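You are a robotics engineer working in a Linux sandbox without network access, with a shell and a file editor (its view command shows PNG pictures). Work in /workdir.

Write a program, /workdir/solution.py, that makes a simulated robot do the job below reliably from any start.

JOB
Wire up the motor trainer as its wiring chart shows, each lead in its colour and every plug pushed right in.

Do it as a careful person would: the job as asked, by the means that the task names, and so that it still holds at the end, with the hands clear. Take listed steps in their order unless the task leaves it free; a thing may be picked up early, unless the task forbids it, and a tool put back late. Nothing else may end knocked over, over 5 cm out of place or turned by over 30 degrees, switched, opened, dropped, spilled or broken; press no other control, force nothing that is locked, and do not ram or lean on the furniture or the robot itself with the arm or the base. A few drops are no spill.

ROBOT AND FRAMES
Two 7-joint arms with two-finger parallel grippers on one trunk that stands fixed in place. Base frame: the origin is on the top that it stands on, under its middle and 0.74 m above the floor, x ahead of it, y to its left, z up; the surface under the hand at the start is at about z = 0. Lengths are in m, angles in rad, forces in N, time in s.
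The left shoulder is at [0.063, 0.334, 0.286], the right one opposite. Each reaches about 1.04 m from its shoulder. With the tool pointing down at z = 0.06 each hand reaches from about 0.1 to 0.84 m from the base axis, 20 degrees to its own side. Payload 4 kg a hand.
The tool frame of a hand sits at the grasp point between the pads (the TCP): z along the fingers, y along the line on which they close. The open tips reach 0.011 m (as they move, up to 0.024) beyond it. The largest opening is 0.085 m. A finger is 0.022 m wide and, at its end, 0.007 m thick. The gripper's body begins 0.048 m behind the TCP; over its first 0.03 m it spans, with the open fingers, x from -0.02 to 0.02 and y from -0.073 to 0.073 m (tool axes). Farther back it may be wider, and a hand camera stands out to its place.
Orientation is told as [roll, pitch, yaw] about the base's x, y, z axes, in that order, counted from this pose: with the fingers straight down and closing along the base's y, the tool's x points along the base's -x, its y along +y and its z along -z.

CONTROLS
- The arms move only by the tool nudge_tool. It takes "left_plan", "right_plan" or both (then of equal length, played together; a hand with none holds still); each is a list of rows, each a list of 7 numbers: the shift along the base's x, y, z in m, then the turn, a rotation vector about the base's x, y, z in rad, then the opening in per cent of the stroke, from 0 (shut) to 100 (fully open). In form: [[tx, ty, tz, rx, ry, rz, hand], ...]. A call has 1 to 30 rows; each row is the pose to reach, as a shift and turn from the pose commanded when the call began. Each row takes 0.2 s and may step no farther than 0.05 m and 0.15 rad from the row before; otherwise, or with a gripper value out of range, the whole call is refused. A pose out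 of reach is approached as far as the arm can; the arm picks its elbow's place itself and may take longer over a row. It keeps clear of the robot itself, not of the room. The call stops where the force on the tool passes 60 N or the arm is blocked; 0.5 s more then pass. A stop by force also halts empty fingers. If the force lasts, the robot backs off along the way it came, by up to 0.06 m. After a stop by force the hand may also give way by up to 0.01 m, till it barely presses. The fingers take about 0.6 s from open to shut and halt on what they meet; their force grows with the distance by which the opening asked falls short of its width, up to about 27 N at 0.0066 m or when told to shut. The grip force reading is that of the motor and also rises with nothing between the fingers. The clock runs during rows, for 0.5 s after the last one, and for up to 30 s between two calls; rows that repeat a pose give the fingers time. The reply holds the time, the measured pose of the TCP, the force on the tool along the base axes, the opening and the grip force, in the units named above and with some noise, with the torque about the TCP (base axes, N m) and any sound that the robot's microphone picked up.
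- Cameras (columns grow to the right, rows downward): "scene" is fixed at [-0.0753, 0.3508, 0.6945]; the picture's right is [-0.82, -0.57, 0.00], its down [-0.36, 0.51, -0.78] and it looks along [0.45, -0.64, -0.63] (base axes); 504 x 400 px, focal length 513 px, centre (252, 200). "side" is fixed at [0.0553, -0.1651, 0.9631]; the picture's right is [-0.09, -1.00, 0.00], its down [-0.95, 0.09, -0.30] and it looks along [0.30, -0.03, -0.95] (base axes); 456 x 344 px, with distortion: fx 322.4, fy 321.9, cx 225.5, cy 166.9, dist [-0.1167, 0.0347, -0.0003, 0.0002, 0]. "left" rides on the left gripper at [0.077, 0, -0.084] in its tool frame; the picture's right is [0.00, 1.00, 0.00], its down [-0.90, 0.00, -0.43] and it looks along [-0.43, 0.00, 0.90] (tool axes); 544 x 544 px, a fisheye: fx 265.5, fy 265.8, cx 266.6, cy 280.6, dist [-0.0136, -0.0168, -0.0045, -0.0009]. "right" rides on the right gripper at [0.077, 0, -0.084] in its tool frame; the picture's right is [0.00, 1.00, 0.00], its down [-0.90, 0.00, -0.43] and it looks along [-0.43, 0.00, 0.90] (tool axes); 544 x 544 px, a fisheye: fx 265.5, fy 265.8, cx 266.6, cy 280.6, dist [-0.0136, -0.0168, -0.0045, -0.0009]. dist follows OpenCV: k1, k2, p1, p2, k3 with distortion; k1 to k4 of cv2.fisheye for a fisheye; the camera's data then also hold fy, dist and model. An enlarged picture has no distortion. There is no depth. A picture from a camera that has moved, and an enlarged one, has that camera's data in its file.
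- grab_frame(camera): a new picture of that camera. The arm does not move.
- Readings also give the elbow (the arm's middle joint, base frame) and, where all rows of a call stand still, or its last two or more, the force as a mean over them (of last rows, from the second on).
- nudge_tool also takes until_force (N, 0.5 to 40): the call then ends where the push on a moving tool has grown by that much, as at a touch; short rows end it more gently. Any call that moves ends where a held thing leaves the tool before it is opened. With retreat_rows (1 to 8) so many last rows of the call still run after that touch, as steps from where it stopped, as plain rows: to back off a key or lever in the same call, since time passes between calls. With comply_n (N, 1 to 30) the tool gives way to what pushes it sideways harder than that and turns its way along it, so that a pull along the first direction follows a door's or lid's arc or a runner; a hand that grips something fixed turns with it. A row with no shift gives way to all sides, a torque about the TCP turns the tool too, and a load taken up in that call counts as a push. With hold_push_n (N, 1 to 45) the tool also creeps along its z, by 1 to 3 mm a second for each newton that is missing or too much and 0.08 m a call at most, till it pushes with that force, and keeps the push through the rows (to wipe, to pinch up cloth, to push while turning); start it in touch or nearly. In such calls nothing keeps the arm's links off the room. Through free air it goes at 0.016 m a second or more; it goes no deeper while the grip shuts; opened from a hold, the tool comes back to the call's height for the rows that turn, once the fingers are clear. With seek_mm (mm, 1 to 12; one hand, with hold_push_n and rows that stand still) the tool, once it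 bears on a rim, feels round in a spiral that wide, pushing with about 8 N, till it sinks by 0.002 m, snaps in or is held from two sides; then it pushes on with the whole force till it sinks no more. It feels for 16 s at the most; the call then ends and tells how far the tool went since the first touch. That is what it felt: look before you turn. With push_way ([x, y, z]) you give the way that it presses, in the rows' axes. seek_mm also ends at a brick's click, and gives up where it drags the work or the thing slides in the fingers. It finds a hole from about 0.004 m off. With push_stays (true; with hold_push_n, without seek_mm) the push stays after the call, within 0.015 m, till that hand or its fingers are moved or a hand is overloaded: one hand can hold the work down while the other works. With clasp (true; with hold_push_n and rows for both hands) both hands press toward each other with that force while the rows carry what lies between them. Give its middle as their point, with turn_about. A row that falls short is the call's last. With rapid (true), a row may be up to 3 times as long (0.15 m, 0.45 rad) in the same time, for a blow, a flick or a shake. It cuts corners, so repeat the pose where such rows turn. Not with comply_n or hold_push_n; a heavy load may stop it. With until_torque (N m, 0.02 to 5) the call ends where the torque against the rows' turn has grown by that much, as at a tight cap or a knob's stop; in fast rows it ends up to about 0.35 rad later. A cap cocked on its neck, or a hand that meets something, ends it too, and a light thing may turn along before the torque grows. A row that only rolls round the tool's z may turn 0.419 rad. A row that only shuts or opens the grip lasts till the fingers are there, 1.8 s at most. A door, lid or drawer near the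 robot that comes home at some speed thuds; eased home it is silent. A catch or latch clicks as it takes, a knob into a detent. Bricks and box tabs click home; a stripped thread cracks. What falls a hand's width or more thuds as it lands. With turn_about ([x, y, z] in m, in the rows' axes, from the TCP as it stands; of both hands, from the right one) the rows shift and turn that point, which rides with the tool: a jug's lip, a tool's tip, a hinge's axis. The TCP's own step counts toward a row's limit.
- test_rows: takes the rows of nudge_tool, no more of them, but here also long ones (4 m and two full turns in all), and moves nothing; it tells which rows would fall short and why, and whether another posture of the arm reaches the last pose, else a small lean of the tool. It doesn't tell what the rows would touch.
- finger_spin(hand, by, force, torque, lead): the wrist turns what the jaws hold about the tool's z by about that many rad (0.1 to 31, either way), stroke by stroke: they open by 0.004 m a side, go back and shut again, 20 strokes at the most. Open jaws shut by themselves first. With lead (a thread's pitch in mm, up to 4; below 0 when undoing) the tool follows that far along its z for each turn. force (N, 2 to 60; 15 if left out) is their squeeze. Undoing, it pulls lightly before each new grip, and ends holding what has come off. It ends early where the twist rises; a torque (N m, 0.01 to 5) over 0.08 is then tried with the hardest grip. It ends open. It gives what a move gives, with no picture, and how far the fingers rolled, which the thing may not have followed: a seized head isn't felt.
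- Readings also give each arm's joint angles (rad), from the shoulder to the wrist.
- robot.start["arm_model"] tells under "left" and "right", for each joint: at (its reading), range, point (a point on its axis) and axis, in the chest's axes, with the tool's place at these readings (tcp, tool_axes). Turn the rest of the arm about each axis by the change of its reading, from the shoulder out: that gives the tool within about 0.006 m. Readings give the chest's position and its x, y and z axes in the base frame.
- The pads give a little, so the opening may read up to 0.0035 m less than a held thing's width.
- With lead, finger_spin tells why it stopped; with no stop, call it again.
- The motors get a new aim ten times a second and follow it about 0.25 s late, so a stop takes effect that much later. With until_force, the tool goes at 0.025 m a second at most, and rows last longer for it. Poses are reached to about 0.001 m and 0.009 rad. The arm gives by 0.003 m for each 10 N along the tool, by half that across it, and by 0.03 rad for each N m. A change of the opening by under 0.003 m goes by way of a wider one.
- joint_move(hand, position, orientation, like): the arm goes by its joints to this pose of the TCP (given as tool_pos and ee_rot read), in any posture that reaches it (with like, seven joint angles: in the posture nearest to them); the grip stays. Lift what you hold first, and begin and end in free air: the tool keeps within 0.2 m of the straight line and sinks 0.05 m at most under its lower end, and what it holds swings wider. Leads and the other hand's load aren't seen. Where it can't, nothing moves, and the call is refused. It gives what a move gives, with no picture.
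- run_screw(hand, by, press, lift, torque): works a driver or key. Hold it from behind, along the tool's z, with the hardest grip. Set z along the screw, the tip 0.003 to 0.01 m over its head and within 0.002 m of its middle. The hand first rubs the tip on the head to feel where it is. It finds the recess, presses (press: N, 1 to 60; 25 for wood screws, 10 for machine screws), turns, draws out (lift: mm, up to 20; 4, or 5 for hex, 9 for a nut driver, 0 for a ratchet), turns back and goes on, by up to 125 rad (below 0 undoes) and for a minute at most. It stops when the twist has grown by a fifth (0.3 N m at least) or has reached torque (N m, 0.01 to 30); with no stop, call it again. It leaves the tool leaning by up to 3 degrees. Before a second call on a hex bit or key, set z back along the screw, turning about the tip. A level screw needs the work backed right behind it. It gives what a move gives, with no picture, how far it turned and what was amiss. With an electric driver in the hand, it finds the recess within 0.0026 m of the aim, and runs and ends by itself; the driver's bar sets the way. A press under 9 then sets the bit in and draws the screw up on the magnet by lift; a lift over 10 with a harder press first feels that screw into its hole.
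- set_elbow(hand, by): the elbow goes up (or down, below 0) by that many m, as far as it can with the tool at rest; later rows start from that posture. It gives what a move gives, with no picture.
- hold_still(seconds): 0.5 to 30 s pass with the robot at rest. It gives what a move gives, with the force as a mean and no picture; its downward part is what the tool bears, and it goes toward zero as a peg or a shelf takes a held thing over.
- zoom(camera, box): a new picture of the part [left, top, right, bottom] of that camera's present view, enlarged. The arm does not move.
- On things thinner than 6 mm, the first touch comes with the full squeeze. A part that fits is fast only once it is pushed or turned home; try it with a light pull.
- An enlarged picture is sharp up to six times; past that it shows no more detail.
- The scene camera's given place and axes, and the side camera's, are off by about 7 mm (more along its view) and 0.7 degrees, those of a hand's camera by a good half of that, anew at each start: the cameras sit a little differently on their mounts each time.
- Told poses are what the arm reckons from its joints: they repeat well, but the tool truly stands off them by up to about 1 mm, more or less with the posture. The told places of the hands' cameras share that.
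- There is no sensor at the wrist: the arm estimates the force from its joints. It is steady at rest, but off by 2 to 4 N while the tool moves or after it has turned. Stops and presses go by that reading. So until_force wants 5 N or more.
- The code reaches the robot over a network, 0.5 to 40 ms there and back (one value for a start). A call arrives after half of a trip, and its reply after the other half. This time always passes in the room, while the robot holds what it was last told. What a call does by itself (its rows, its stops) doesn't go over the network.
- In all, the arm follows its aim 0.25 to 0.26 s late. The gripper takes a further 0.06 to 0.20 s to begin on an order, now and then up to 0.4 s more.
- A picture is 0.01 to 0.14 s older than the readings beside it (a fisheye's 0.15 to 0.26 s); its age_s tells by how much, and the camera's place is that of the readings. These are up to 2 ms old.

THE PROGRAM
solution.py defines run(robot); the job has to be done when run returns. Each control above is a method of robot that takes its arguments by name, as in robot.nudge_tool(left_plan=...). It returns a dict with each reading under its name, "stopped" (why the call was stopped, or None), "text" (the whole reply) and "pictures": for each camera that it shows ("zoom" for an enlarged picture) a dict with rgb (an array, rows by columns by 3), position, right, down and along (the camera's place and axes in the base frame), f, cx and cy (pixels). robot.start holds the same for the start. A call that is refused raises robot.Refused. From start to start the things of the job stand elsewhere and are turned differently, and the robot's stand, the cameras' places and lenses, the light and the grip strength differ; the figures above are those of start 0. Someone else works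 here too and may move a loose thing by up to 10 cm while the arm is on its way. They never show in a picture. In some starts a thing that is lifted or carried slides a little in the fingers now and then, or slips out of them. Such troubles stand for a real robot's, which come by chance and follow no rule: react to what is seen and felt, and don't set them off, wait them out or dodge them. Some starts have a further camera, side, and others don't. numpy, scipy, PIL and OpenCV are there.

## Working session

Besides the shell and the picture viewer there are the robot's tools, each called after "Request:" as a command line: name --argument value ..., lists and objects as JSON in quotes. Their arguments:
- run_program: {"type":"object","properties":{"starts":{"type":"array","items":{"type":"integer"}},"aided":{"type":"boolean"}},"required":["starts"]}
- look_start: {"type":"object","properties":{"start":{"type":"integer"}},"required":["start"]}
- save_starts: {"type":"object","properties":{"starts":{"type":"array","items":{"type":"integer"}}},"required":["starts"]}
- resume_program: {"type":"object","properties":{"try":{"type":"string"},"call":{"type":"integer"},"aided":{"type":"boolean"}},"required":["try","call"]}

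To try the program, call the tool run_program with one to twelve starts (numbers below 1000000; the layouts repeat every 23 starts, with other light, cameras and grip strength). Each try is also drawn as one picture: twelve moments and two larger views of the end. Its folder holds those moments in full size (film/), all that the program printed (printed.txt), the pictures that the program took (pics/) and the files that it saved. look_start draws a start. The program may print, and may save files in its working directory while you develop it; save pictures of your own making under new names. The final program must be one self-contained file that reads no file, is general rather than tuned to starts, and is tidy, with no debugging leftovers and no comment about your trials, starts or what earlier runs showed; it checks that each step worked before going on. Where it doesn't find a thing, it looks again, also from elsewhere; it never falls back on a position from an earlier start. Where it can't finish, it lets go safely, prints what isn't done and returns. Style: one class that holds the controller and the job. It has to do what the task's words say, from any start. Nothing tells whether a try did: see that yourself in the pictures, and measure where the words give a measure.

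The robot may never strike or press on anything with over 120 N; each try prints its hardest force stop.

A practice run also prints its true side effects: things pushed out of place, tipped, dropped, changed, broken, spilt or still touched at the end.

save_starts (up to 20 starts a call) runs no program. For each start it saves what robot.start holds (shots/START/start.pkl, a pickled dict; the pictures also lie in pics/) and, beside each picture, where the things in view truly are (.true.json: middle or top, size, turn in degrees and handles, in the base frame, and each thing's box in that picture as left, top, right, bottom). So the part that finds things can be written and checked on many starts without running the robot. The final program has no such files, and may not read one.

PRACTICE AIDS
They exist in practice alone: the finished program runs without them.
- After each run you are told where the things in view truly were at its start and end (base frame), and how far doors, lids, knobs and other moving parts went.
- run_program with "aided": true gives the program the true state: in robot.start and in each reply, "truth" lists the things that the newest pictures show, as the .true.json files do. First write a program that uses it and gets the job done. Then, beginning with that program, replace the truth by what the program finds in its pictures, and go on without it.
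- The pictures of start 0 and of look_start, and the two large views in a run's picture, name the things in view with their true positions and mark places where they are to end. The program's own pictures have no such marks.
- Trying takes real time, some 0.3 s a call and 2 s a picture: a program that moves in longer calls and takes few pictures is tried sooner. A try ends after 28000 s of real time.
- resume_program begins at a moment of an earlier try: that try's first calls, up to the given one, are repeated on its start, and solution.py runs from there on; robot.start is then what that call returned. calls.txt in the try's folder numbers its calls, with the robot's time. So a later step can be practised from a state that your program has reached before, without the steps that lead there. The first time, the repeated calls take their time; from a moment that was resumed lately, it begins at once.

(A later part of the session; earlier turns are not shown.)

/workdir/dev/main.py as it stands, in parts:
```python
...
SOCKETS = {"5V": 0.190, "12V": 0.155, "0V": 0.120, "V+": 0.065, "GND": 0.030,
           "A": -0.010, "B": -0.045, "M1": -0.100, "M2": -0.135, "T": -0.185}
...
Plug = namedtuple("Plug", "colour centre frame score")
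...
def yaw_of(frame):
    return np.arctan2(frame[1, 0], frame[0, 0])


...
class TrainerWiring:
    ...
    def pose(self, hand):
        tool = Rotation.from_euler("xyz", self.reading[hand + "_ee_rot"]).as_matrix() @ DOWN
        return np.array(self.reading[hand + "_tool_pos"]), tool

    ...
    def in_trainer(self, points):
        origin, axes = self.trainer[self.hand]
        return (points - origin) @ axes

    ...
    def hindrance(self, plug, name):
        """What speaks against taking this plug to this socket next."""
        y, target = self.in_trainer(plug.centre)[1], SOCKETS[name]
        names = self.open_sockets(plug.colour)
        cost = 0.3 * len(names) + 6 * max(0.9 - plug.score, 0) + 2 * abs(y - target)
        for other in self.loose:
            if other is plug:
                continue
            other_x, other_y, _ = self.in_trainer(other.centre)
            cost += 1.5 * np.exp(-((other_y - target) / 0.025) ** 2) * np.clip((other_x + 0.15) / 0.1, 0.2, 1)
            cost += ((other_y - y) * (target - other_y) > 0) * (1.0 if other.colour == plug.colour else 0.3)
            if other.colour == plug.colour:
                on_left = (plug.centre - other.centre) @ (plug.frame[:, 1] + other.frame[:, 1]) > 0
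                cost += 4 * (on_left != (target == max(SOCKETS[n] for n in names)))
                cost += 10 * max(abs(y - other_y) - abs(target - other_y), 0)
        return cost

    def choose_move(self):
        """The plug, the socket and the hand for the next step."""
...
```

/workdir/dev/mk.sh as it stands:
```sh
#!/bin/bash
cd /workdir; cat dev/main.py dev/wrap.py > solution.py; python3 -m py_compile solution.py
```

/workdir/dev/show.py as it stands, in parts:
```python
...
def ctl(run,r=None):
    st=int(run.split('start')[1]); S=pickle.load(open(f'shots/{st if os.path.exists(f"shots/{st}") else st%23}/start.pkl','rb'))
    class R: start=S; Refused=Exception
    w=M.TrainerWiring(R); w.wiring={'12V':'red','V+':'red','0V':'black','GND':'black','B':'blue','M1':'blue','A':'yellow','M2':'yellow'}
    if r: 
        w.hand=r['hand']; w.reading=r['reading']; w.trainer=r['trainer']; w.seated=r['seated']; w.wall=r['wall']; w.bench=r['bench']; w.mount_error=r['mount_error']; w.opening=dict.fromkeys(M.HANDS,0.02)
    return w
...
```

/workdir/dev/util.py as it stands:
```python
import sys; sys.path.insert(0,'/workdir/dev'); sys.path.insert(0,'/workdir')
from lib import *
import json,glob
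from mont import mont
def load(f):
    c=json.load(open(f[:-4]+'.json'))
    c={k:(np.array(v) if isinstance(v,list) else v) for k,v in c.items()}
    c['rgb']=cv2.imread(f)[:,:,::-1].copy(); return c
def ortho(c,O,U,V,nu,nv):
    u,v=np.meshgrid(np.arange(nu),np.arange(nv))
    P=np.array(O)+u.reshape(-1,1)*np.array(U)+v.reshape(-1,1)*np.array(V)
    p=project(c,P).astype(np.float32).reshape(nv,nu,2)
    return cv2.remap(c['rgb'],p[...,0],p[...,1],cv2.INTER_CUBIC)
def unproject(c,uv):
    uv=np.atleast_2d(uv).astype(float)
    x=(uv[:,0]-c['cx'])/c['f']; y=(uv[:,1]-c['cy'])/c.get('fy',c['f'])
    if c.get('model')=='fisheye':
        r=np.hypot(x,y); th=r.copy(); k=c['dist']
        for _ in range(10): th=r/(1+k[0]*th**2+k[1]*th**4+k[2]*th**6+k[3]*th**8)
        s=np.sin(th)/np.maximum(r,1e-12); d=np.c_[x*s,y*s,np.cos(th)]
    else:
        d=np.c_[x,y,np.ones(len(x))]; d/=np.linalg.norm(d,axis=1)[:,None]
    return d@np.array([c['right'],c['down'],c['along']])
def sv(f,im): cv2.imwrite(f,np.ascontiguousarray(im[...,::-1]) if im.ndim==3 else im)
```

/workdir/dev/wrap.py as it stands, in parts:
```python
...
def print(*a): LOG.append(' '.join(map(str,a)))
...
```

```bash
cd /workdir && grep -n "WAY 2.69" runs/026_start108542/log.txt; awk '/WAY 2.69/{f=1} f{print; n++} n>32{exit}' runs/026_start108542/log.txt | cut -c1-210; echo; awk '/WAY 2.54/{f=1} f{print; n++} n>28{exit}' runs/026_start215745/log.txt | cut -c1-210
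```

```text
335:  WAY 2.69 ('right', -0.013, -0.15, False, None) landing [-0.0, 16.0]
  WAY 2.69 ('right', -0.013, -0.15, False, None) landing [-0.0, 16.0]
   #225 joint r t=339.6 [0.3167, 0.0524, 0.1401] [0.0, -0.151, 0.619] F [-1.8, 1.0, -1.6] w 0.0196  ('q', [0.819, 0.485, -0.278, 1.855, 0.302, 0.7, 2.485], [0.84, 0.48, -0.25, 1.85, 0.28, 0.7, 2.5]) 
   #226 nudge r t=341.1 [0.3153, 0.0713, 0.0742] [-0.002, -0.15, 0.619] F [-2.0, 1.6, -1.0] w 0.0   
   #227 nudge r t=343.0 [0.3189, 0.075, 0.0417] [-0.002, -0.151, 0.619] F [0.8, 0.5, 0.1] w 0.0 {'until_force': 6}  
   #228 nudge r t=344.3 [0.3276, 0.0615, 0.0415] [0.0, -0.15, 0.619] F [-1.1, 1.2, 0.0] w 0.0 {'until_force': 7}  
   #229 nudge r t=345.6 [0.3264, 0.0625, 0.0418] [0.002, -0.15, 0.621] F [-4.3, 2.0, -0.2] w 0.02   
   #230 nudge r t=347.1 [0.3272, 0.0648, 0.0337] [0.002, -0.154, 0.62] F [-3.0, 2.6, 1.3] w 0.0196 {'until_force': 6}  ["stopped in row 3 (right hand): the force on the tool changed by as much as was asked; the
   #231 nudge r t=347.9 [0.3297, 0.0612, 0.0299] [0.002, -0.147, 0.614] F [-2.7, 0.8, 3.1] w 0.0196 {'until_force': 6}  
   #232 nudge r t=349.1 [0.3311, 0.0603, 0.0289] [0.004, -0.147, 0.614] F [-2.7, -1.4, 2.4] w 0.0121   
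  exit [8.0, 8.0]
   #233 nudge r t=352.2 [0.3387, 0.0223, 0.0574] [0.0, -0.145, -0.002] F [2.1, -0.9, 0.8] w 0.0121   
   #234 nudge r t=353.3 [0.3387, 0.0222, 0.0579] [0.0, -0.143, -0.002] F [1.8, -1.1, 0.9] w 0.0121   
   #235 zoom
  held black score 0.81 
  lineup hole [-0.0, 0.1, 0.1] grip [-13.2, 0.0, 25.3] -> [-13.6, 0.9, 25.5] turn [-0.2, -0.7, -1.3]
   #236 nudge r t=354.3 [0.3467, 0.0224, 0.058] [0.0, -0.132, -0.025] F [2.6, -0.9, 0.8] w 0.0121   
   #237 nudge r t=356.1 [0.3498, 0.0218, 0.0578] [-0.005, -0.124, -0.017] F [-3.4, -0.2, 0.3] w 0.0121 {'until_force': 16}  ["stopped in row 6 (right hand): the force on the tool changed by as much as was asked
   #238 nudge r t=366.3 [0.3567, 0.015, 0.0532] [-0.011, -0.129, -0.026] F [-0.6, -0.5, 0.7] w 0.0 {'seek_mm': 4}  ['the right tool went since the first touch: [0.0068, -0.0072, -0.0047]', 'stopped in row 3 (ri
   #239 nudge r t=367.8 [0.3366, 0.015, 0.0535] [-0.01, -0.131, -0.024] F [0.4, -1.3, -0.7] w 0.0   
   #240 nudge r t=369.1 [0.337, 0.0249, 0.0592] [-0.004, -0.134, -0.026] F [-0.1, 0.1, -0.4] w 0.0   
   #241 zoom
  held black score 0.00 
setback: the black plug isn't seen as it should lie between the fingers
   #242 nudge r t=370.7 [0.337, 0.0248, 0.0589] [0.0, -0.138, -0.021] F [-0.1, -1.4, -0.2] w 0.02   
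   #243 nudge r t=372.5 [0.3253, 0.0261, 0.1401] [0.0, -0.138, -0.021] F [-0.2, -0.7, 0.1] w 0.02   
   #244 joint r t=374.3 [0.431, -0.0008, 0.1669] [0.0, 0.003, 0.003] F [-0.3, 0.1, -0.1] w 0.02  ('q', [0.606, 0.583, -0.185, 1.539, 0.115, 1.031, 2.325], [0.62, 0.58, -0.16, 1.54, 0.1, 1.03, 2.33]) 
   #245 nudge r t=376.0 [0.4314, -0.0015, 0.1673] [0.0, 0.002, 0.003] F [-0.5, 0.3, 0.5] w 0.02   
   #246 zoom
  socket 12V score 0.78 [1.5, 0.3, 0.3] 
   #247 zoom
  socket 0V score 0.08 [0.6, -0.1, -0.0] 
   #248 zoom
  socket V+ score 0.97 [0.7, 0.8, -0.1] 

  WAY 2.54 ('right', -0.013, -0.15, False, None) landing [-0.0, 16.0]
   #241 joint r t=358.4 [0.3159, 0.0531, 0.14] [-0.002, -0.153, 0.621] F [-0.7, -0.1, -0.7] w 0.0204  ('q', [0.794, 0.49, -0.316, 1.854, 0.333, 0.705, 2.454], [0.81, 0.49, -0.3, 1.85, 0.31, 0.71, 2.47]) 
   #242 nudge r t=359.9 [0.3143, 0.0722, 0.0743] [-0.002, -0.152, 0.621] F [-1.3, -2.7, -1.8] w 0.0   
   #243 nudge r t=361.8 [0.3183, 0.0748, 0.0418] [-0.002, -0.152, 0.621] F [-0.5, 1.8, 0.4] w 0.0 {'until_force': 6}  
   #244 nudge r t=363.2 [0.3275, 0.0621, 0.0417] [0.0, -0.152, 0.621] F [-1.9, 1.3, -0.4] w 0.0 {'until_force': 7}  
   #245 nudge r t=364.5 [0.3266, 0.0636, 0.0421] [0.002, -0.152, 0.621] F [-3.1, 2.0, -0.2] w 0.0195   
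   #246 nudge r t=365.6 [0.3284, 0.0638, 0.03] [0.0, -0.152, 0.621] F [-1.4, 0.7, 2.3] w 0.0195 {'until_force': 6}  
   #247 nudge r t=366.8 [0.3294, 0.0634, 0.0303] [0.0, -0.152, 0.621] F [-0.8, -0.3, 1.4] w 0.0123   
  exit [8.0, 8.0]
   #248 nudge r t=370.1 [0.338, 0.0262, 0.0598] [-0.002, -0.152, 0.0] F [0.9, -0.4, -0.4] w 0.0123   
   #249 nudge r t=371.2 [0.338, 0.0262, 0.06] [-0.002, -0.152, 0.0] F [1.2, -0.2, -0.6] w 0.0123   
   #250 zoom
  held black score 0.83 
  lineup hole [0.0, 0.8, 0.6] grip [-12.7, -0.0, 26.5] -> [-14.8, 1.3, 27.3] turn [-0.0, -0.0, -0.1]
   #251 nudge r t=372.4 [0.3435, 0.0259, 0.0611] [-0.002, -0.152, 0.0] F [0.6, -0.9, -0.2] w 0.0123   
   #252 nudge r t=374.7 [0.3644, 0.0257, 0.0606] [-0.004, -0.143, 0.002] F [-7.1, 0.4, 0.2] w 0.0123 {'until_force': 16}  ['heard: snap']
   #253 nudge r t=375.8 [0.3649, 0.0259, 0.0598] [-0.009, -0.129, 0.007] F [-18.0, -1.1, 2.8] w 0.012   
  depth 14.6
   #254 nudge r t=377.1 [0.3646, 0.0256, 0.0598] [-0.002, -0.147, 0.002] F [-2.2, 1.3, -2.2] w 0.012   
   #255 nudge r t=378.3 [0.3659, 0.0258, 0.061] [0.003, -0.154, 0.0] F [0.8, -1.0, 0.9] w 0.0201   
   #256 nudge r t=379.4 [0.3532, 0.0253, 0.1399] [0.003, -0.154, 0.0] F [0.3, -1.2, 1.7] w 0.0201   
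the black plug snapped into 0V
   #257 joint r t=381.2 [0.432, -0.0026, 0.1651] [0.003, 0.0, -0.003] F [0.5, -0.7, 1.1] w 0.0201  ('q', [0.625, 0.578, -0.147, 1.55, 0.091, 1.018, 2.344], [0.61, 0.58, -0.17, 1.54, 0.11, 1.02, 2.33]) 
   #258 nudge r t=382.1 [0.4319, -0.0025, 0.1651] [0.003, -0.001, -0.002] F [0.8, -0.7, 0.9] w 0.0201   
   #259 zoom
  socket 12V score 0.94 [0.8, 1.0, 0.6] 
   #260 zoom
  socket 0V score 0.97 [0.8, 0.8, 0.2] 
   #261 zoom
```

```bash
cd /workdir && cat > dev/t28.py <<'E'
"""offline: first survey in each run at which a look-ahead on finger room changes the choice"""
from show import *
import re
class New(M.TrainerWiring):
    def hindrance(self, plug, name):
        cost = super().hindrance(plug, name)
        for other in self.loose:
            if other is plug: continue
            fingers = self.in_trainer(other.centre + np.outer((-0.014, 0.014), other.frame[:, 1]))
            cost += 2 * ((fingers[:, 0] > -0.06) & (np.abs(fingers[:, 1] - M.SOCKETS[name]) < 0.016)).any()
        return cost
seen={}
for run in sorted(sum((glob.glob('runs/'+g) for g in sys.argv[1:]),[]),key=lambda r:int(r.split('start')[1])%23):
    lay=int(run.split('start')[1])%23
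    seen[lay]=seen.get(lay,0)+1
    if seen[lay]>2: continue
    rec,log=pickle.load(open(run+'/rec.pkl','rb')); o=[]
    for r in rec:
        if r['kind']!='find' or len(r['views'])<2 or not r['out']: continue
        w=ctl(run,r); w.ready=list(M.HANDS); w.loose=[M.Plug(*p) for p in r['out']]
        w.aim={h:w.pose(h) for h in M.HANDS}
        res=[]
        for cls in (M.TrainerWiring,New):
            w.__class__=cls
            try: p,n,way=w.choose_move()
            except M.Setback: res.append(None); continue
            res.append((n,np.round(w.in_trainer(p.centre)[:2]*1000).astype(int).tolist(),round(float(w.hindrance(p,n)),2),round(float(way.cost),2),way.hand[0],way.place,way.aside))
        if res[0] and res[0][:2]!=res[1][:2]:
            o.append(f"#{r['n']} seated {sorted(r['seated'])} {res[0]} -> {res[1]}\n      loose "+' '.join(f"{p.colour[:3]}{np.round(w.in_trainer(p.centre)[:2]*1000).astype(int).tolist()}y{np.degrees(M.yaw_of(p.frame)):.0f}" for p in w.loose)); break
    print(lay,run[5:8]+run[14:],*o)
E
cd /workdir && PYTHONPATH=dev timeout 560 python3 dev/t28.py '025_*' '023_*' '022_*' '021_*' '026_*' 2>&1 | cut -c1-260
```

```text
Traceback (most recent call last):
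  File "/workdir/dev/t28.py", line 2, in <module>
    from show import *
  File "/workdir/dev/show.py", line 2, in <module>
    from util import *
  File "/workdir/dev/util.py", line 2, in <module>
    from lib import *
  File "/workdir/dev/lib.py", line 1, in <module>
    import numpy as np, cv2, pickle, time
ModuleNotFoundError: No module named 'cv2'
```

```bash
cd /workdir && timeout 560 python3 dev/t28.py '025_*' '023_*' '022_*' '021_*' '026_*' 2>&1 | cut -c1-260
```

```text
0 025226688
0 023274988
1 025120153
1 022633605
2 025463797
2 023569597
3 022727654
4 025468514
4 022554258
5 025731520 #192 seated ['A', 'B', 'GND', 'M1', 'M2', 'V+'] ('12V', [-71, 126], 1.35, 0.06, 'l', -0.004, None) -> ('0V', [-49, 171], 1.81, 0.07, 'l', -0.004, None)
      loose red[-71, 126]y30 bla[-49, 171]y38
5 02315967 #192 seated ['A', 'B', 'GND', 'M1', 'M2', 'V+'] ('12V', [-71, 125], 1.36, 0.06, 'l', -0.004, None) -> ('0V', [-47, 171], 1.84, 0.07, 'l', -0.004, None)
      loose red[-71, 125]y30 bla[-47, 171]y38
6 025947100
6 023181706
7 025269820 #144 seated ['B', 'GND', 'M1', 'V+'] ('12V', [-41, 117], 0.94, 0.06, 'l', -0.004, None) -> ('A', [-122, -136], 0.85, 0.58, 'l', -0.004, None)
      loose red[-41, 117]y15 bla[-68, 177]y45 yel[-122, -136]y-38 yel[-151, -181]y-30
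7 02288212 #144 seated ['B', 'GND', 'M1', 'V+'] ('12V', [-44, 117], 0.88, 0.06, 'l', -0.004, None) -> ('A', [-122, -136], 0.85, 0.57, 'l', -0.004, None)
      loose red[-44, 117]y15 bla[-68, 179]y45 yel[-151, -181]y-30 yel[-122, -136]y-37
8 02236762
8 021310968
9 023942434 #95 seated ['12V', 'V+'] ('M1', [-76, -18], 1.24, 0.19, 'l', -0.004, None) -> ('0V', [-145, 159], 1.45, 0.11, 'l', -0.004, None)
      loose bla[-113, 105]y23 bla[-145, 159]y23 blu[-76, -18]y-7 blu[-67, 36]y-7 yel[-92, -172]y-30 yel[-67, -124]y-30
10 025479813
10 022541384
11 02372737
11 021945472
12 025245767
12 023298529
13 025473261
13 023684861
14 023874313
14 021475079
15 023417833
15 022829924
16 022388463
16 021815090
17 023824015
17 022714581
18 025141100 #191 seated ['A', 'B', 'GND', 'M1', 'M2', 'V+'] ('0V', [-64, 203], 0.93, 0.09, 'l', -0.004, None) -> ('12V', [-34, 93], 0.46, 1.06, 'l', -0.013, None)
      loose red[-34, 93]y-7 bla[-64, 203]y53
18 022611703 #191 seated ['A', 'B', 'GND', 'M1', 'M2', 'V+'] ('0V', [-62, 204], 0.94, 0.09, 'l', -0.004, None) -> ('12V', [-32, 93], 0.45, 1.36, 'l', -0.01, None)
      loose red[-32, 93]y-7 bla[-62, 204]y53
19 02575482
19 022267785
20 02229552 #71 seated ['12V'] ('V+', [-34, 101], 1.18, 0.06, 'l', -0.004, None) -> ('B', [-56, 47], 2.09, 0.19, 'l', -0.004, None)
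      loose red[-34, 101]y0 bla[-133, 131]y8 bla[-155, 183]y15 blu[-61, -7]y-7 blu[-56, 47]y-7 yel[-58, -127]y8 yel[-53, -181]y8
21 021280828
22 023373243
```

```bash
cd /workdir && cp dev/main.py dev/main_026.py && python3 - <<'E'
s=open('dev/main.py').read()
old="""            cost += ((other_y - y) * (target - other_y) > 0) * (1.0 if other.colour == plug.colour else 0.3)
"""
new="""            fingers_x, fingers_y, _ = self.in_trainer(other.centre + np.outer((-0.014, 0.014), other.frame[:, 1])).T
            cost += 2 * ((fingers_x > -0.06) & (np.abs(fingers_y - target) < 0.016)).any()   # no room left to grip it
"""+old
assert s.count(old)==1
open('dev/main.py','w').write(s.replace(old,new))
import random
random.seed(77)
print([l+23*random.randrange(1000,43000) for l in (5,5,7,7,9,9,18,18,20,20,12,6)])
E
awk 'length>120' dev/main.py; bash dev/mk.sh
```

```text
[403931, 514239, 320420, 385487, 314097, 196429, 463629, 740848, 863946, 944492, 381467, 242265]
```

Request:
run_program --starts '[403931,514239,320420,385487,314097,196429,463629,740848,863946,944492,381467,242265]'

```text
start 403931: the program ran to its end; ended at 454 s after 299 calls; force stops 0; side effects: none; picture: runs/027_start403931/film.png
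truly, at the start (base frame, m): black lead middle [0.25, 0.038, 0.003]; black plug middle [0.343, 0.076, 0.006], turned -83.0 degrees; black plug middle [0.349, 0.022, 0.006], turned -83.0 degrees; red lead middle [0.171, -0.056, 0.003]; red plug middle [0.265, -0.02, 0.006], turned -85.0 degrees; red plug middle [0.27, -0.074, 0.006], turned -85.0 degrees; blue lead middle [0.231, -0.177, 0.003]; blue plug middle [0.327, -0.148, 0.006], turned -88.0 degrees; blue plug middle [0.328, -0.202, 0.006], turned -88.0 degrees; yellow lead middle [0.167, -0.238, 0.003]; yellow plug middle [0.268, -0.239, 0.006], turned -106.0 degrees; yellow plug middle [0.253, -0.291, 0.006], turned -106.0 degrees; wiring chart middle [0.598, -0.056, 0.133], turned -89.0 degrees; blue upper arm middle [0.298, 0.318, 0.131], turned to 43.0 degrees (shut 30.0, open 120.0); training arm turntable middle [0.325, 0.284, 0.079], turned to 40.0 degrees (shut -60.0, open 60.0); green forearm middle [0.267, 0.354, 0.163], turned to -96.0 degrees (shut -105.0, open 20.0)
truly, at the end (base frame, m): black lead middle [0.289, -0.012, 0.021]; black plug middle [0.382, 0.025, 0.036], turned -90.0 degrees; black plug middle [0.382, -0.065, 0.036], turned -90.0 degrees; red lead middle [0.295, 0.004, 0.018]; red plug middle [0.382, 0.06, 0.036], turned -90.0 degrees; red plug middle [0.382, -0.03, 0.036], turned -90.0 degrees; blue lead middle [0.287, -0.167, 0.02]; blue plug middle [0.382, -0.14, 0.036], turned -90.0 degrees; blue plug middle [0.382, -0.195, 0.036], turned -90.0 degrees; yellow lead middle [0.29, -0.167, 0.022]; yellow plug middle [0.382, -0.105, 0.036], turned -90.0 degrees; yellow plug middle [0.382, -0.23, 0.036], turned -89.0 degrees
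truly, parts that move: blue upper arm turns from 30 (shut) to 120 (open) degrees: 43 at the start, 43 to 43 on the way, 43 at the end; training arm turntable turns from -60 (shut) to 60 (open) degrees: 40 at the start, 40 to 40 on the way, 40 at the end; green forearm turns from -105 (shut) to 20 (open) degrees: -96 at the start, -96 to -96 on the way, -96 at the end; orange claw turns from -80 (shut) to 80 (open) degrees: 45 at the start, 45 to 45 on the way, 45 at the end
setback: the black plug had to be set aside first
the red plug in 12V gets another push
all eight plugs are in | seeks 0 pops 0 refused 0 leant 0

start 514239: the program ran to its end; ended at 396 s after 272 calls; force stops 0; side effects: none; picture: runs/027_start514239/film.png
truly, at the start (base frame, m): black lead middle [0.25, 0.038, 0.003]; black plug middle [0.343, 0.076, 0.006], turned -83.0 degrees; black plug middle [0.349, 0.022, 0.006], turned -83.0 degrees; red lead middle [0.171, -0.056, 0.003]; red plug middle [0.265, -0.02, 0.006], turned -85.0 degrees; red plug middle [0.27, -0.074, 0.006], turned -85.0 degrees; blue lead middle [0.231, -0.177, 0.003]; blue plug middle [0.327, -0.148, 0.006], turned -88.0 degrees; blue plug middle [0.328, -0.202, 0.006], turned -88.0 degrees; yellow lead middle [0.167, -0.238, 0.003]; yellow plug middle [0.268, -0.239, 0.006], turned -106.0 degrees; yellow plug middle [0.253, -0.291, 0.006], turned -106.0 degrees; wiring chart middle [0.598, -0.056, 0.133], turned -89.0 degrees; training arm turntable middle [0.325, 0.284, 0.079], turned to 40.0 degrees (shut -60.0, open 60.0); blue upper arm middle [0.298, 0.317, 0.131], turned to 43.0 degrees (shut 30.0, open 120.0); green forearm middle [0.267, 0.354, 0.163], turned to -96.0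 degrees (shut -105.0, open 20.0)
truly, at the end (base frame, m): black lead middle [0.289, -0.028, 0.019]; black plug middle [0.382, 0.025, 0.036], turned -89.0 degrees; black plug middle [0.382, -0.065, 0.036], turned -89.0 degrees; red lead middle [0.288, 0.013, 0.019]; red plug middle [0.382, 0.06, 0.036], turned -90.0 degrees; red plug middle [0.382, -0.03, 0.036], turned -90.0 degrees; blue lead middle [0.287, -0.167, 0.02]; blue plug middle [0.382, -0.14, 0.036], turned -90.0 degrees; blue plug middle [0.382, -0.195, 0.036], turned -90.0 degrees; yellow lead middle [0.29, -0.167, 0.022]; yellow plug middle [0.382, -0.105, 0.036], turned -90.0 degrees; yellow plug middle [0.382, -0.23, 0.036], turned -90.0 degrees
truly, parts that move: training arm turntable turns from -60 (shut) to 60 (open) degrees: 40 at the start, 40 to 40 on the way, 40 at the end; blue upper arm turns from 30 (shut) to 120 (open) degrees: 43 at the start, 43 to 43 on the way, 43 at the end; green forearm turns from -105 (shut) to 20 (open) degrees: -96 at the start, -96 to -96 on the way, -96 at the end; orange claw turns from -80 (shut) to 80 (open) degrees: 45 at the start, 45 to 45 on the way, 45 at the end
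the black plug in GND gets another push
all eight plugs are in | seeks 0 pops 0 refused 0 leant 0

start 320420: the program ran to its end; ended at 355 s after 250 calls; force stops 0; side effects: none; picture: runs/027_start320420/film.png
truly, at the start (base frame, m): black lead middle [0.273, 0.004, 0.003]; black plug middle [0.37, 0.031, 0.006], turned -90.0 degrees; black plug middle [0.37, -0.023, 0.006], turned -90.0 degrees; red lead middle [0.245, -0.09, 0.003]; red plug middle [0.341, -0.058, 0.006], turned -87.0 degrees; red plug middle [0.344, -0.112, 0.006], turned -87.0 degrees; blue lead middle [0.275, -0.251, 0.003]; blue plug middle [0.341, -0.174, 0.006], turned -57.0 degrees; blue plug middle [0.37, -0.22, 0.006], turned -56.0 degrees; yellow lead middle [0.224, -0.256, 0.005]; yellow plug middle [0.321, -0.282, 0.006], turned -120.0 degrees; yellow plug middle [0.294, -0.326, 0.006], turned -119.0 degrees; wiring chart middle [0.647, -0.145, 0.133], turned -90.0 degrees; training arm turntable middle [0.375, 0.234, 0.079], turned to 40.0 degrees (shut -60.0, open 60.0); blue upper arm middle [0.348, 0.268, 0.131], turned to 43.0 degrees (shut 30.0, open 120.0); green forearm middle [0.317, 0.304, 0.163], turned to -96.0 degrees (shut -105.0, open 20.0)
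truly, at the end (base frame, m): black lead middle [0.338, -0.07, 0.021]; black plug middle [0.432, -0.025, 0.036], turned -90.0 degrees; black plug middle [0.432, -0.115, 0.036], turned -90.0 degrees; red lead middle [0.338, -0.036, 0.019]; red plug middle [0.432, 0.01, 0.036], turned -90.0 degrees; red plug middle [0.432, -0.08, 0.036], turned -90.0 degrees; blue lead middle [0.337, -0.217, 0.019]; blue plug middle [0.432, -0.19, 0.036], turned -90.0 degrees; blue plug middle [0.432, -0.245, 0.036], turned -90.0 degrees; yellow lead middle [0.34, -0.217, 0.022]; yellow plug middle [0.432, -0.155, 0.036], turned -90.0 degrees; yellow plug middle [0.432, -0.28, 0.036], turned -90.0 degrees
truly, parts that move: training arm turntable turns from -60 (shut) to 60 (open) degrees: 40 at the start, 40 to 40 on the way, 40 at the end; blue upper arm turns from 30 (shut) to 120 (open) degrees: 43 at the start, 43 to 43 on the way, 43 at the end; green forearm turns from -105 (shut) to 20 (open) degrees: -96 at the start, -96 to -96 on the way, -96 at the end; orange claw turns from -80 (shut) to 80 (open) degrees: 45 at the start, 45 to 45 on the way, 45 at the end
all eight plugs are in | seeks 0 pops 0 refused 0 leant 0

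start 385487: the program ran to its end; ended at 366 s after 250 calls; force stops 0; side effects: none; picture: runs/027_start385487/film.png
truly, at the start (base frame, m): black lead middle [0.273, 0.004, 0.003]; black plug middle [0.37, 0.031, 0.006], turned -90.0 degrees; black plug middle [0.37, -0.023, 0.006], turned -90.0 degrees; red lead middle [0.245, -0.09, 0.003]; red plug middle [0.341, -0.058, 0.006], turned -87.0 degrees; red plug middle [0.344, -0.112, 0.006], turned -87.0 degrees; blue lead middle [0.274, -0.251, 0.003]; blue plug middle [0.341, -0.174, 0.006], turned -57.0 degrees; blue plug middle [0.37, -0.22, 0.006], turned -56.0 degrees; yellow lead middle [0.223, -0.256, 0.005]; yellow plug middle [0.321, -0.282, 0.006], turned -120.0 degrees; yellow plug middle [0.294, -0.326, 0.006], turned -119.0 degrees; wiring chart middle [0.647, -0.145, 0.133], turned -90.0 degrees; training arm turntable middle [0.375, 0.234, 0.079], turned to 40.0 degrees (shut -60.0, open 60.0); blue upper arm middle [0.348, 0.267, 0.131], turned to 43.0 degrees (shut 30.0, open 120.0); green forearm middle [0.317, 0.304, 0.163], turned to -96.0 degrees (shut -105.0, open 20.0)
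truly, at the end (base frame, m): black lead middle [0.338, -0.07, 0.022]; black plug middle [0.432, -0.025, 0.036], turned -90.0 degrees; black plug middle [0.432, -0.115, 0.036], turned -90.0 degrees; red lead middle [0.338, -0.036, 0.02]; red plug middle [0.432, 0.01, 0.036], turned -90.0 degrees; red plug middle [0.432, -0.08, 0.036], turned -90.0 degrees; blue lead middle [0.337, -0.217, 0.02]; blue plug middle [0.432, -0.19, 0.036], turned -90.0 degrees; blue plug middle [0.432, -0.245, 0.036], turned -90.0 degrees; yellow lead middle [0.34, -0.217, 0.022]; yellow plug middle [0.432, -0.155, 0.036], turned -90.0 degrees; yellow plug middle [0.432, -0.28, 0.036], turned -90.0 degrees
truly, parts that move: training arm turntable turns from -60 (shut) to 60 (open) degrees: 40 at the start, 40 to 40 on the way, 40 at the end; blue upper arm turns from 30 (shut) to 120 (open) degrees: 43 at the start, 43 to 43 on the way, 43 at the end; green forearm turns from -105 (shut) to 20 (open) degrees: -96 at the start, -96 to -96 on the way, -96 at the end; orange claw turns from -80 (shut) to 80 (open) degrees: 45 at the start, 45 to 45 on the way, 45 at the end
all eight plugs are in | seeks 0 pops 0 refused 0 leant 0

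start 314097: the program ran to its end; ended at 424 s after 297 calls; force stops 0; side effects: none; picture: runs/027_start314097/film.png
truly, at the start (base frame, m): black lead middle [0.152, 0.036, 0.004]; black plug middle [0.249, 0.062, 0.006], turned -89.0 degrees; black plug middle [0.25, 0.008, 0.006], turned -91.0 degrees; red lead middle [0.225, 0.016, 0.003]; red plug middle [0.324, 0.029, 0.006], turned -98.0 degrees; red plug middle [0.317, -0.025, 0.006], turned -98.0 degrees; blue lead middle [0.229, -0.071, 0.003]; blue plug middle [0.329, -0.061, 0.006], turned -100.0 degrees; blue plug middle [0.32, -0.114, 0.006], turned -100.0 degrees; yellow lead middle [0.231, -0.196, 0.003]; yellow plug middle [0.329, -0.221, 0.006], turned -120.0 degrees; yellow plug middle [0.302, -0.268, 0.006], turned -120.0 degrees; wiring chart middle [0.597, -0.095, 0.133], turned -90.0 degrees; training arm turntable middle [0.325, 0.284, 0.079], turned to 40.0 degrees (shut -60.0, open 60.0); blue upper arm middle [0.298, 0.317, 0.131], turned to 43.0 degrees (shut 30.0, open 120.0)
truly, at the end (base frame, m): black lead middle [0.288, -0.015, 0.02]; black plug middle [0.382, 0.025, 0.036], turned -90.0 degrees; black plug middle [0.382, -0.065, 0.036], turned -91.0 degrees; red lead middle [0.296, -0.008, 0.021]; red plug middle [0.382, 0.06, 0.036], turned -90.0 degrees; red plug middle [0.382, -0.03, 0.036], turned -91.0 degrees; blue lead middle [0.287, -0.17, 0.019]; blue plug middle [0.382, -0.14, 0.036], turned -90.0 degrees; blue plug middle [0.382, -0.195, 0.036], turned -90.0 degrees; yellow lead middle [0.291, -0.165, 0.02]; yellow plug middle [0.382, -0.105, 0.036], turned -90.0 degrees; yellow plug middle [0.382, -0.23, 0.036], turned -90.0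 degrees
truly, parts that move: training arm turntable turns from -60 (shut) to 60 (open) degrees: 40 at the start, 40 to 40 on the way, 40 at the end; blue upper arm turns from 30 (shut) to 120 (open) degrees: 43 at the start, 43 to 43 on the way, 43 at the end; green forearm turns from -105 (shut) to 20 (open) degrees: -96 at the start, -96 to -96 on the way, -96 at the end
setback: the black plug isn't seen as it should lie between the fingers
all eight plugs are in | seeks 0 pops 0 refused 0 leant 0

start 196429: the program ran to its end; ended at 533 s after 367 calls; force stops 0; side effects: none; picture: runs/027_start196429/film.png
truly, at the start (base frame, m): black lead middle [0.152, 0.036, 0.004]; black plug middle [0.249, 0.062, 0.006], turned -89.0 degrees; black plug middle [0.25, 0.008, 0.006], turned -91.0 degrees; red lead middle [0.225, 0.016, 0.003]; red plug middle [0.324, 0.029, 0.006], turned -98.0 degrees; red plug middle [0.317, -0.025, 0.006], turned -98.0 degrees; blue lead middle [0.229, -0.071, 0.003]; blue plug middle [0.329, -0.061, 0.006], turned -100.0 degrees; blue plug middle [0.32, -0.114, 0.006], turned -100.0 degrees; yellow lead middle [0.231, -0.196, 0.003]; yellow plug middle [0.329, -0.221, 0.006], turned -120.0 degrees; yellow plug middle [0.302, -0.268, 0.006], turned -120.0 degrees; wiring chart middle [0.597, -0.095, 0.133], turned -90.0 degrees; blue upper arm middle [0.298, 0.317, 0.131], turned to 43.0 degrees (shut 30.0, open 120.0); training arm turntable middle [0.325, 0.284, 0.079], turned to 40.0 degrees (shut -60.0, open 60.0); green forearm middle [0.267, 0.354, 0.163], turned to -96.0 degrees (shut -105.0, open 20.0)
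truly, at the end (base frame, m): black lead middle [0.292, -0.006, 0.018]; black plug middle [0.382, 0.025, 0.036], turned -90.0 degrees; black plug middle [0.382, -0.065, 0.036], turned -90.0 degrees; red lead middle [0.29, 0.005, 0.019]; red plug middle [0.382, 0.06, 0.036], turned -90.0 degrees; red plug middle [0.382, -0.03, 0.036], turned -90.0 degrees; blue lead middle [0.292, -0.151, 0.018]; blue plug middle [0.382, -0.14, 0.036], turned -91.0 degrees; blue plug middle [0.382, -0.195, 0.036], turned -90.0 degrees; yellow lead middle [0.291, -0.175, 0.03]; yellow plug middle [0.382, -0.105, 0.036], turned -91.0 degrees; yellow plug middle [0.382, -0.23, 0.036], turned -90.0 degrees
truly, parts that move: blue upper arm turns from 30 (shut) to 120 (open) degrees: 43 at the start, 43 to 43 on the way, 43 at the end; training arm turntable turns from -60 (shut) to 60 (open) degrees: 40 at the start, 40 to 40 on the way, 40 at the end; green forearm turns from -105 (shut) to 20 (open) degrees: -96 at the start, -96 to -96 on the way, -96 at the end; orange claw turns from -80 (shut) to 80 (open) degrees: 45 at the start, 45 to 45 on the way, 45 at the end
setback: the yellow plug isn't seen as it should lie between the fingers
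setback: the fingers don't hold the blue plug alone
setback: the blue plug had to be set aside first
all eight plugs are in | seeks 1 pops 0 refused 0 leant 0

start 463629: the program ran to its end; ended at 385 s after 248 calls; force stops 0; side effects: none; picture: runs/027_start463629/film.png
truly, at the start (base frame, m): black lead middle [0.242, 0.06, 0.003]; black plug middle [0.33, 0.11, 0.006], turned -76.0 degrees; black plug middle [0.342, 0.057, 0.006], turned -76.0 degrees; red lead middle [0.222, -0.081, 0.003]; red plug middle [0.308, -0.025, 0.006], turned -69.0 degrees; red plug middle [0.32, -0.075, 0.006], turned -71.0 degrees; blue lead middle [0.215, -0.159, 0.003]; blue plug middle [0.306, -0.124, 0.006], turned -83.0 degrees; blue plug middle [0.316, -0.171, 0.006], turned -86.0 degrees; yellow lead middle [0.209, -0.288, 0.003]; yellow plug middle [0.295, -0.235, 0.006], turned -74.0 degrees; yellow plug middle [0.31, -0.287, 0.006], turned -74.0 degrees; wiring chart middle [0.597, -0.095, 0.133], turned -90.0 degrees; training arm turntable middle [0.325, 0.284, 0.079], turned to 40.0 degrees (shut -60.0, open 60.0); blue upper arm middle [0.298, 0.318, 0.131], turned to 43.0 degrees (shut 30.0, open 120.0)
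truly, at the end (base frame, m): black lead middle [0.288, -0.02, 0.022]; black plug middle [0.382, 0.025, 0.036], turned -90.0 degrees; black plug middle [0.382, -0.065, 0.036], turned -90.0 degrees; red lead middle [0.288, 0.015, 0.019]; red plug middle [0.382, 0.06, 0.036], turned -90.0 degrees; red plug middle [0.382, -0.03, 0.036], turned -90.0 degrees; blue lead middle [0.287, -0.168, 0.021]; blue plug middle [0.382, -0.14, 0.036], turned -91.0 degrees; blue plug middle [0.382, -0.195, 0.036], turned -90.0 degrees; yellow lead middle [0.291, -0.167, 0.019]; yellow plug middle [0.382, -0.105, 0.036], turned -90.0 degrees; yellow plug middle [0.382, -0.23, 0.036], turned -90.0 degrees
truly, parts that move: training arm turntable turns from -60 (shut) to 60 (open) degrees: 40 at the start, 40 to 40 on the way, 40 at the end; blue upper arm turns from 30 (shut) to 120 (open) degrees: 43 at the start, 43 to 43 on the way, 43 at the end; green forearm turns from -105 (shut) to 20 (open) degrees: -96 at the start, -96 to -96 on the way, -96 at the end; orange claw turns from -80 (shut) to 80 (open) degrees: 45 at the start, 45 to 45 on the way, 45 at the end
all eight plugs are in | seeks 0 pops 0 refused 0 leant 0

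start 740848: the program ran to its end; ended at 377 s after 248 calls; force stops 0; side effects: none; picture: runs/027_start740848/film.png
truly, at the start (base frame, m): black lead middle [0.242, 0.06, 0.003]; black plug middle [0.33, 0.109, 0.006], turned -76.0 degrees; black plug middle [0.342, 0.057, 0.006], turned -76.0 degrees; red lead middle [0.222, -0.081, 0.003]; red plug middle [0.308, -0.025, 0.006], turned -69.0 degrees; red plug middle [0.32, -0.075, 0.006], turned -71.0 degrees; blue lead middle [0.215, -0.16, 0.003]; blue plug middle [0.306, -0.124, 0.006], turned -83.0 degrees; blue plug middle [0.316, -0.171, 0.006], turned -86.0 degrees; yellow lead middle [0.209, -0.288, 0.003]; yellow plug middle [0.294, -0.235, 0.006], turned -74.0 degrees; yellow plug middle [0.31, -0.287, 0.006], turned -74.0 degrees; wiring chart middle [0.597, -0.095, 0.133], turned -90.0 degrees; blue upper arm middle [0.298, 0.317, 0.131], turned to 43.0 degrees (shut 30.0, open 120.0); training arm turntable middle [0.325, 0.284, 0.079], turned to 40.0 degrees (shut -60.0, open 60.0); green forearm middle [0.267, 0.354, 0.163], turned to -96.0 degrees (shut -105.0, open 20.0)
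truly, at the end (base frame, m): black lead middle [0.288, -0.02, 0.021]; black plug middle [0.382, 0.025, 0.036], turned -90.0 degrees; black plug middle [0.382, -0.065, 0.036], turned -90.0 degrees; red lead middle [0.288, 0.015, 0.019]; red plug middle [0.382, 0.06, 0.036], turned -90.0 degrees; red plug middle [0.382, -0.03, 0.036], turned -90.0 degrees; blue lead middle [0.287, -0.168, 0.021]; blue plug middle [0.382, -0.14, 0.036], turned -90.0 degrees; blue plug middle [0.382, -0.195, 0.036], turned -90.0 degrees; yellow lead middle [0.291, -0.167, 0.019]; yellow plug middle [0.382, -0.105, 0.036], turned -90.0 degrees; yellow plug middle [0.382, -0.23, 0.036], turned -90.0 degrees
truly, parts that move: blue upper arm turns from 30 (shut) to 120 (open) degrees: 43 at the start, 43 to 43 on the way, 43 at the end; training arm turntable turns from -60 (shut) to 60 (open) degrees: 40 at the start, 40 to 40 on the way, 40 at the end; green forearm turns from -105 (shut) to 20 (open) degrees: -96 at the start, -96 to -96 on the way, -96 at the end; orange claw turns from -80 (shut) to 80 (open) degrees: 45 at the start, 45 to 45 on the way, 45 at the end
all eight plugs are in | seeks 0 pops 0 refused 0 leant 0

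start 863946: the program ran to its end; ended at 390 s after 251 calls; force stops 0; side effects: none; picture: runs/027_start863946/film.png
truly, at the start (base frame, m): black lead middle [0.148, -0.009, 0.004]; black plug middle [0.24, 0.033, 0.006], turned -81.0 degrees; black plug middle [0.248, -0.021, 0.006], turned -81.0 degrees; red lead middle [0.23, -0.024, 0.003]; red plug middle [0.322, 0.018, 0.006], turned -81.0 degrees; red plug middle [0.33, -0.035, 0.006], turned -81.0 degrees; blue lead middle [0.241, -0.115, 0.003]; blue plug middle [0.34, -0.099, 0.006], turned -97.0 degrees; blue plug middle [0.334, -0.153, 0.006], turned -97.0 degrees; yellow lead middle [0.243, -0.308, 0.003]; yellow plug middle [0.338, -0.273, 0.006], turned -85.0 degrees; yellow plug middle [0.342, -0.327, 0.006], turned -85.0 degrees; wiring chart middle [0.597, -0.145, 0.133], turned -90.0 degrees; training arm turntable middle [0.325, 0.234, 0.079], turned to 40.0 degrees (shut -60.0, open 60.0); blue upper arm middle [0.298, 0.267, 0.131], turned to 43.0 degrees (shut 30.0, open 120.0)
truly, at the end (base frame, m): black lead middle [0.288, -0.07, 0.021]; black plug middle [0.382, -0.025, 0.036], turned -90.0 degrees; black plug middle [0.382, -0.115, 0.036], turned -90.0 degrees; red lead middle [0.288, -0.035, 0.019]; red plug middle [0.382, 0.01, 0.036], turned -90.0 degrees; red plug middle [0.382, -0.08, 0.036], turned -90.0 degrees; blue lead middle [0.287, -0.218, 0.021]; blue plug middle [0.382, -0.19, 0.036], turned -90.0 degrees; blue plug middle [0.382, -0.245, 0.036], turned -90.0 degrees; yellow lead middle [0.291, -0.217, 0.019]; yellow plug middle [0.382, -0.155, 0.036], turned -90.0 degrees; yellow plug middle [0.382, -0.28, 0.036], turned -90.0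 degrees
truly, parts that move: training arm turntable turns from -60 (shut) to 60 (open) degrees: 40 at the start, 40 to 40 on the way, 40 at the end; blue upper arm turns from 30 (shut) to 120 (open) degrees: 43 at the start, 43 to 43 on the way, 43 at the end; green forearm turns from -105 (shut) to 20 (open) degrees: -96 at the start, -96 to -96 on the way, -96 at the end
all eight plugs are in | seeks 0 pops 0 refused 0 leant 0

start 944492: the program ran to its end; ended at 449 s after 383 calls; force stops 0; side effects: none; picture: runs/027_start944492/film.png
truly, at the start (base frame, m): black lead middle [0.148, -0.009, 0.004]; black plug middle [0.24, 0.033, 0.006], turned -81.0 degrees; black plug middle [0.248, -0.021, 0.006], turned -81.0 degrees; red lead middle [0.23, -0.024, 0.003]; red plug middle [0.322, 0.018, 0.006], turned -81.0 degrees; red plug middle [0.33, -0.035, 0.006], turned -81.0 degrees; blue lead middle [0.241, -0.115, 0.003]; blue plug middle [0.34, -0.099, 0.006], turned -97.0 degrees; blue plug middle [0.334, -0.153, 0.006], turned -97.0 degrees; yellow lead middle [0.243, -0.308, 0.003]; yellow plug middle [0.338, -0.273, 0.006], turned -85.0 degrees; yellow plug middle [0.342, -0.327, 0.006], turned -85.0 degrees; wiring chart middle [0.597, -0.145, 0.133], turned -90.0 degrees; training arm turntable middle [0.325, 0.234, 0.079], turned to 40.0 degrees (shut -60.0, open 60.0); blue upper arm middle [0.298, 0.267, 0.131], turned to 43.0 degrees (shut 30.0, open 120.0)
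truly, at the end (base frame, m): black lead middle [0.288, -0.07, 0.021]; black plug middle [0.382, -0.025, 0.036], turned -90.0 degrees; black plug middle [0.382, -0.115, 0.036], turned -90.0 degrees; red lead middle [0.288, -0.035, 0.019]; red plug middle [0.382, 0.01, 0.036], turned -90.0 degrees; red plug middle [0.382, -0.08, 0.036], turned -90.0 degrees; blue lead middle [0.291, -0.21, 0.015]; blue plug middle [0.382, -0.19, 0.036], turned -90.0 degrees; blue plug middle [0.362, -0.155, 0.007], turned -36.0 degrees; yellow lead middle [0.291, -0.219, 0.019]; yellow plug middle [0.382, -0.155, 0.036], turned -90.0 degrees; yellow plug middle [0.382, -0.28, 0.036], turned -90.0 degrees
truly, parts that move: training arm turntable turns from -60 (shut) to 60 (open) degrees: 40 at the start, 40 to 40 on the way, 40 at the end; blue upper arm turns from 30 (shut) to 120 (open) degrees: 43 at the start, 43 to 43 on the way, 43 at the end; green forearm turns from -105 (shut) to 20 (open) degrees: -96 at the start, -96 to -96 on the way, -96 at the end; orange claw turns from -80 (shut) to 80 (open) degrees: 45 at the start, 45 to 45 on the way, 45 at the end
r arm reaches a loose plug
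setback: neither arm reaches a loose plug
setback: neither arm reaches a loose plug
setback: neither arm reaches a loose plug
setback: neither arm reaches a loose plug
setback: neither arm reaches a loose plug
setback: neither arm reaches a loose plug
setback: neither arm reaches a loose plug
setback: neither arm reaches a loose plug
setback: neither arm reaches a loose plug
setback: neither arm reaches a loose plug
setback: neither arm reaches a loose plug
setback: neither arm reaches a loose plug
setback: neither arm reaches a loose plug
setback: neither arm reaches a loose plug
setback: neither arm reaches a loose plug
setback: neither arm reaches a loose plug
setback: neither arm reaches a loose plug
setback: neither arm reaches a loose plug
setback: neither arm reaches a loose plug
setback: neither arm reaches a loose plug
not done: blue plug right into M1 | seeks 0 pops 0 refused 0 leant 0

start 381467: the program ran to its end; ended at 380 s after 248 calls; force stops 0; side effects: none; picture: runs/027_start381467/film.png
truly, at the start (base frame, m): black lead middle [0.251, 0.04, 0.003]; black plug middle [0.318, 0.115, 0.006], turned -57.0 degrees; black plug middle [0.347, 0.069, 0.006], turned -57.0 degrees; red lead middle [0.203, -0.014, 0.004]; red plug middle [0.298, 0.018, 0.006], turned -86.0 degrees; red plug middle [0.301, -0.036, 0.006], turned -87.0 degrees; blue lead middle [0.223, -0.085, 0.003]; blue plug middle [0.323, -0.094, 0.006], turned -111.0 degrees; blue plug middle [0.303, -0.145, 0.006], turned -111.0 degrees; yellow lead middle [0.19, -0.288, 0.003]; yellow plug middle [0.28, -0.244, 0.006], turned -79.0 degrees; yellow plug middle [0.29, -0.297, 0.006], turned -79.0 degrees; wiring chart middle [0.599, -0.099, 0.133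], turned -90.0 degrees
truly, at the end (base frame, m): black lead middle [0.288, -0.02, 0.021]; black plug middle [0.382, 0.025, 0.036], turned -90.0 degrees; black plug middle [0.382, -0.065, 0.036], turned -90.0 degrees; red lead middle [0.288, 0.015, 0.019]; red plug middle [0.382, 0.06, 0.036], turned -90.0 degrees; red plug middle [0.382, -0.03, 0.036], turned -90.0 degrees; blue lead middle [0.287, -0.168, 0.02]; blue plug middle [0.382, -0.14, 0.036], turned -90.0 degrees; blue plug middle [0.382, -0.195, 0.036], turned -90.0 degrees; yellow lead middle [0.29, -0.167, 0.022]; yellow plug middle [0.382, -0.105, 0.036], turned -90.0 degrees; yellow plug middle [0.382, -0.23, 0.036], turned -90.0 degrees
truly, parts that move: training arm turntable turns from -60 (shut) to 60 (open) degrees: 40 at the start, 40 to 40 on the way, 40 at the end; blue upper arm turns from 30 (shut) to 120 (open) degrees: 43 at the start, 43 to 43 on the way, 43 at the end; green forearm turns from -105 (shut) to 20 (open) degrees: -96 at the start, -96 to -96 on the way, -96 at the end; orange claw turns from -80 (shut) to 80 (open) degrees: 45 at the start, 45 to 45 on the way, 45 at the end
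all eight plugs are in | seeks 0 pops 0 refused 0 leant 0

start 242265: the program ran to its end; ended at 424 s after 270 calls; force stops 0; side effects: none; picture: runs/027_start242265/film.png
truly, at the start (base frame, m): black lead middle [0.284, 0.08, 0.003]; black plug middle [0.384, 0.074, 0.006], turned -109.0 degrees; black plug middle [0.366, 0.023, 0.006], turned -109.0 degrees; red lead middle [0.274, -0.052, 0.003]; red plug middle [0.369, -0.02, 0.006], turned -86.0 degrees; red plug middle [0.372, -0.074, 0.006], turned -86.0 degrees; blue lead middle [0.241, -0.117, 0.003]; blue plug middle [0.341, -0.123, 0.006], turned -109.0 degrees; blue plug middle [0.324, -0.174, 0.006], turned -110.0 degrees; yellow lead middle [0.29, -0.254, 0.003]; yellow plug middle [0.39, -0.24, 0.006], turned -98.0 degrees; yellow plug middle [0.382, -0.294, 0.006], turned -98.0 degrees; wiring chart middle [0.647, -0.095, 0.133], turned -90.0 degrees; training arm turntable middle [0.375, 0.284, 0.079], turned to 40.0 degrees (shut -60.0, open 60.0); blue upper arm middle [0.348, 0.318, 0.131], turned to 43.0 degrees (shut 30.0, open 120.0); green forearm middle [0.317, 0.354, 0.163], turned to -96.0 degrees (shut -105.0, open 20.0)
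truly, at the end (base frame, m): black lead middle [0.34, -0.007, 0.02]; black plug middle [0.432, 0.025, 0.036], turned -90.0 degrees; black plug middle [0.432, -0.065, 0.036], turned -90.0 degrees; red lead middle [0.338, 0.007, 0.021]; red plug middle [0.432, 0.06, 0.036], turned -90.0 degrees; red plug middle [0.432, -0.03, 0.036], turned -90.0 degrees; blue lead middle [0.339, -0.173, 0.023]; blue plug middle [0.432, -0.14, 0.036], turned -90.0 degrees; blue plug middle [0.432, -0.195, 0.036], turned -90.0 degrees; yellow lead middle [0.341, -0.169, 0.019]; yellow plug middle [0.432, -0.105, 0.036], turned -90.0 degrees; yellow plug middle [0.432, -0.23, 0.036], turned -90.0 degrees
truly, parts that move: training arm turntable turns from -60 (shut) to 60 (open) degrees: 40 at the start, 40 to 40 on the way, 40 at the end; blue upper arm turns from 30 (shut) to 120 (open) degrees: 43 at the start, 43 to 43 on the way, 43 at the end; green forearm turns from -105 (shut) to 20 (open) degrees: -96 at the start, -96 to -96 on the way, -96 at the end; orange claw turns from -80 (shut) to 80 (open) degrees: 45 at the start, 45 to 45 on the way, 45 at the end
setback: the red plug had to be set aside first
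all eight plugs are in | seeks 0 pops 0 refused 0 leant 0
```

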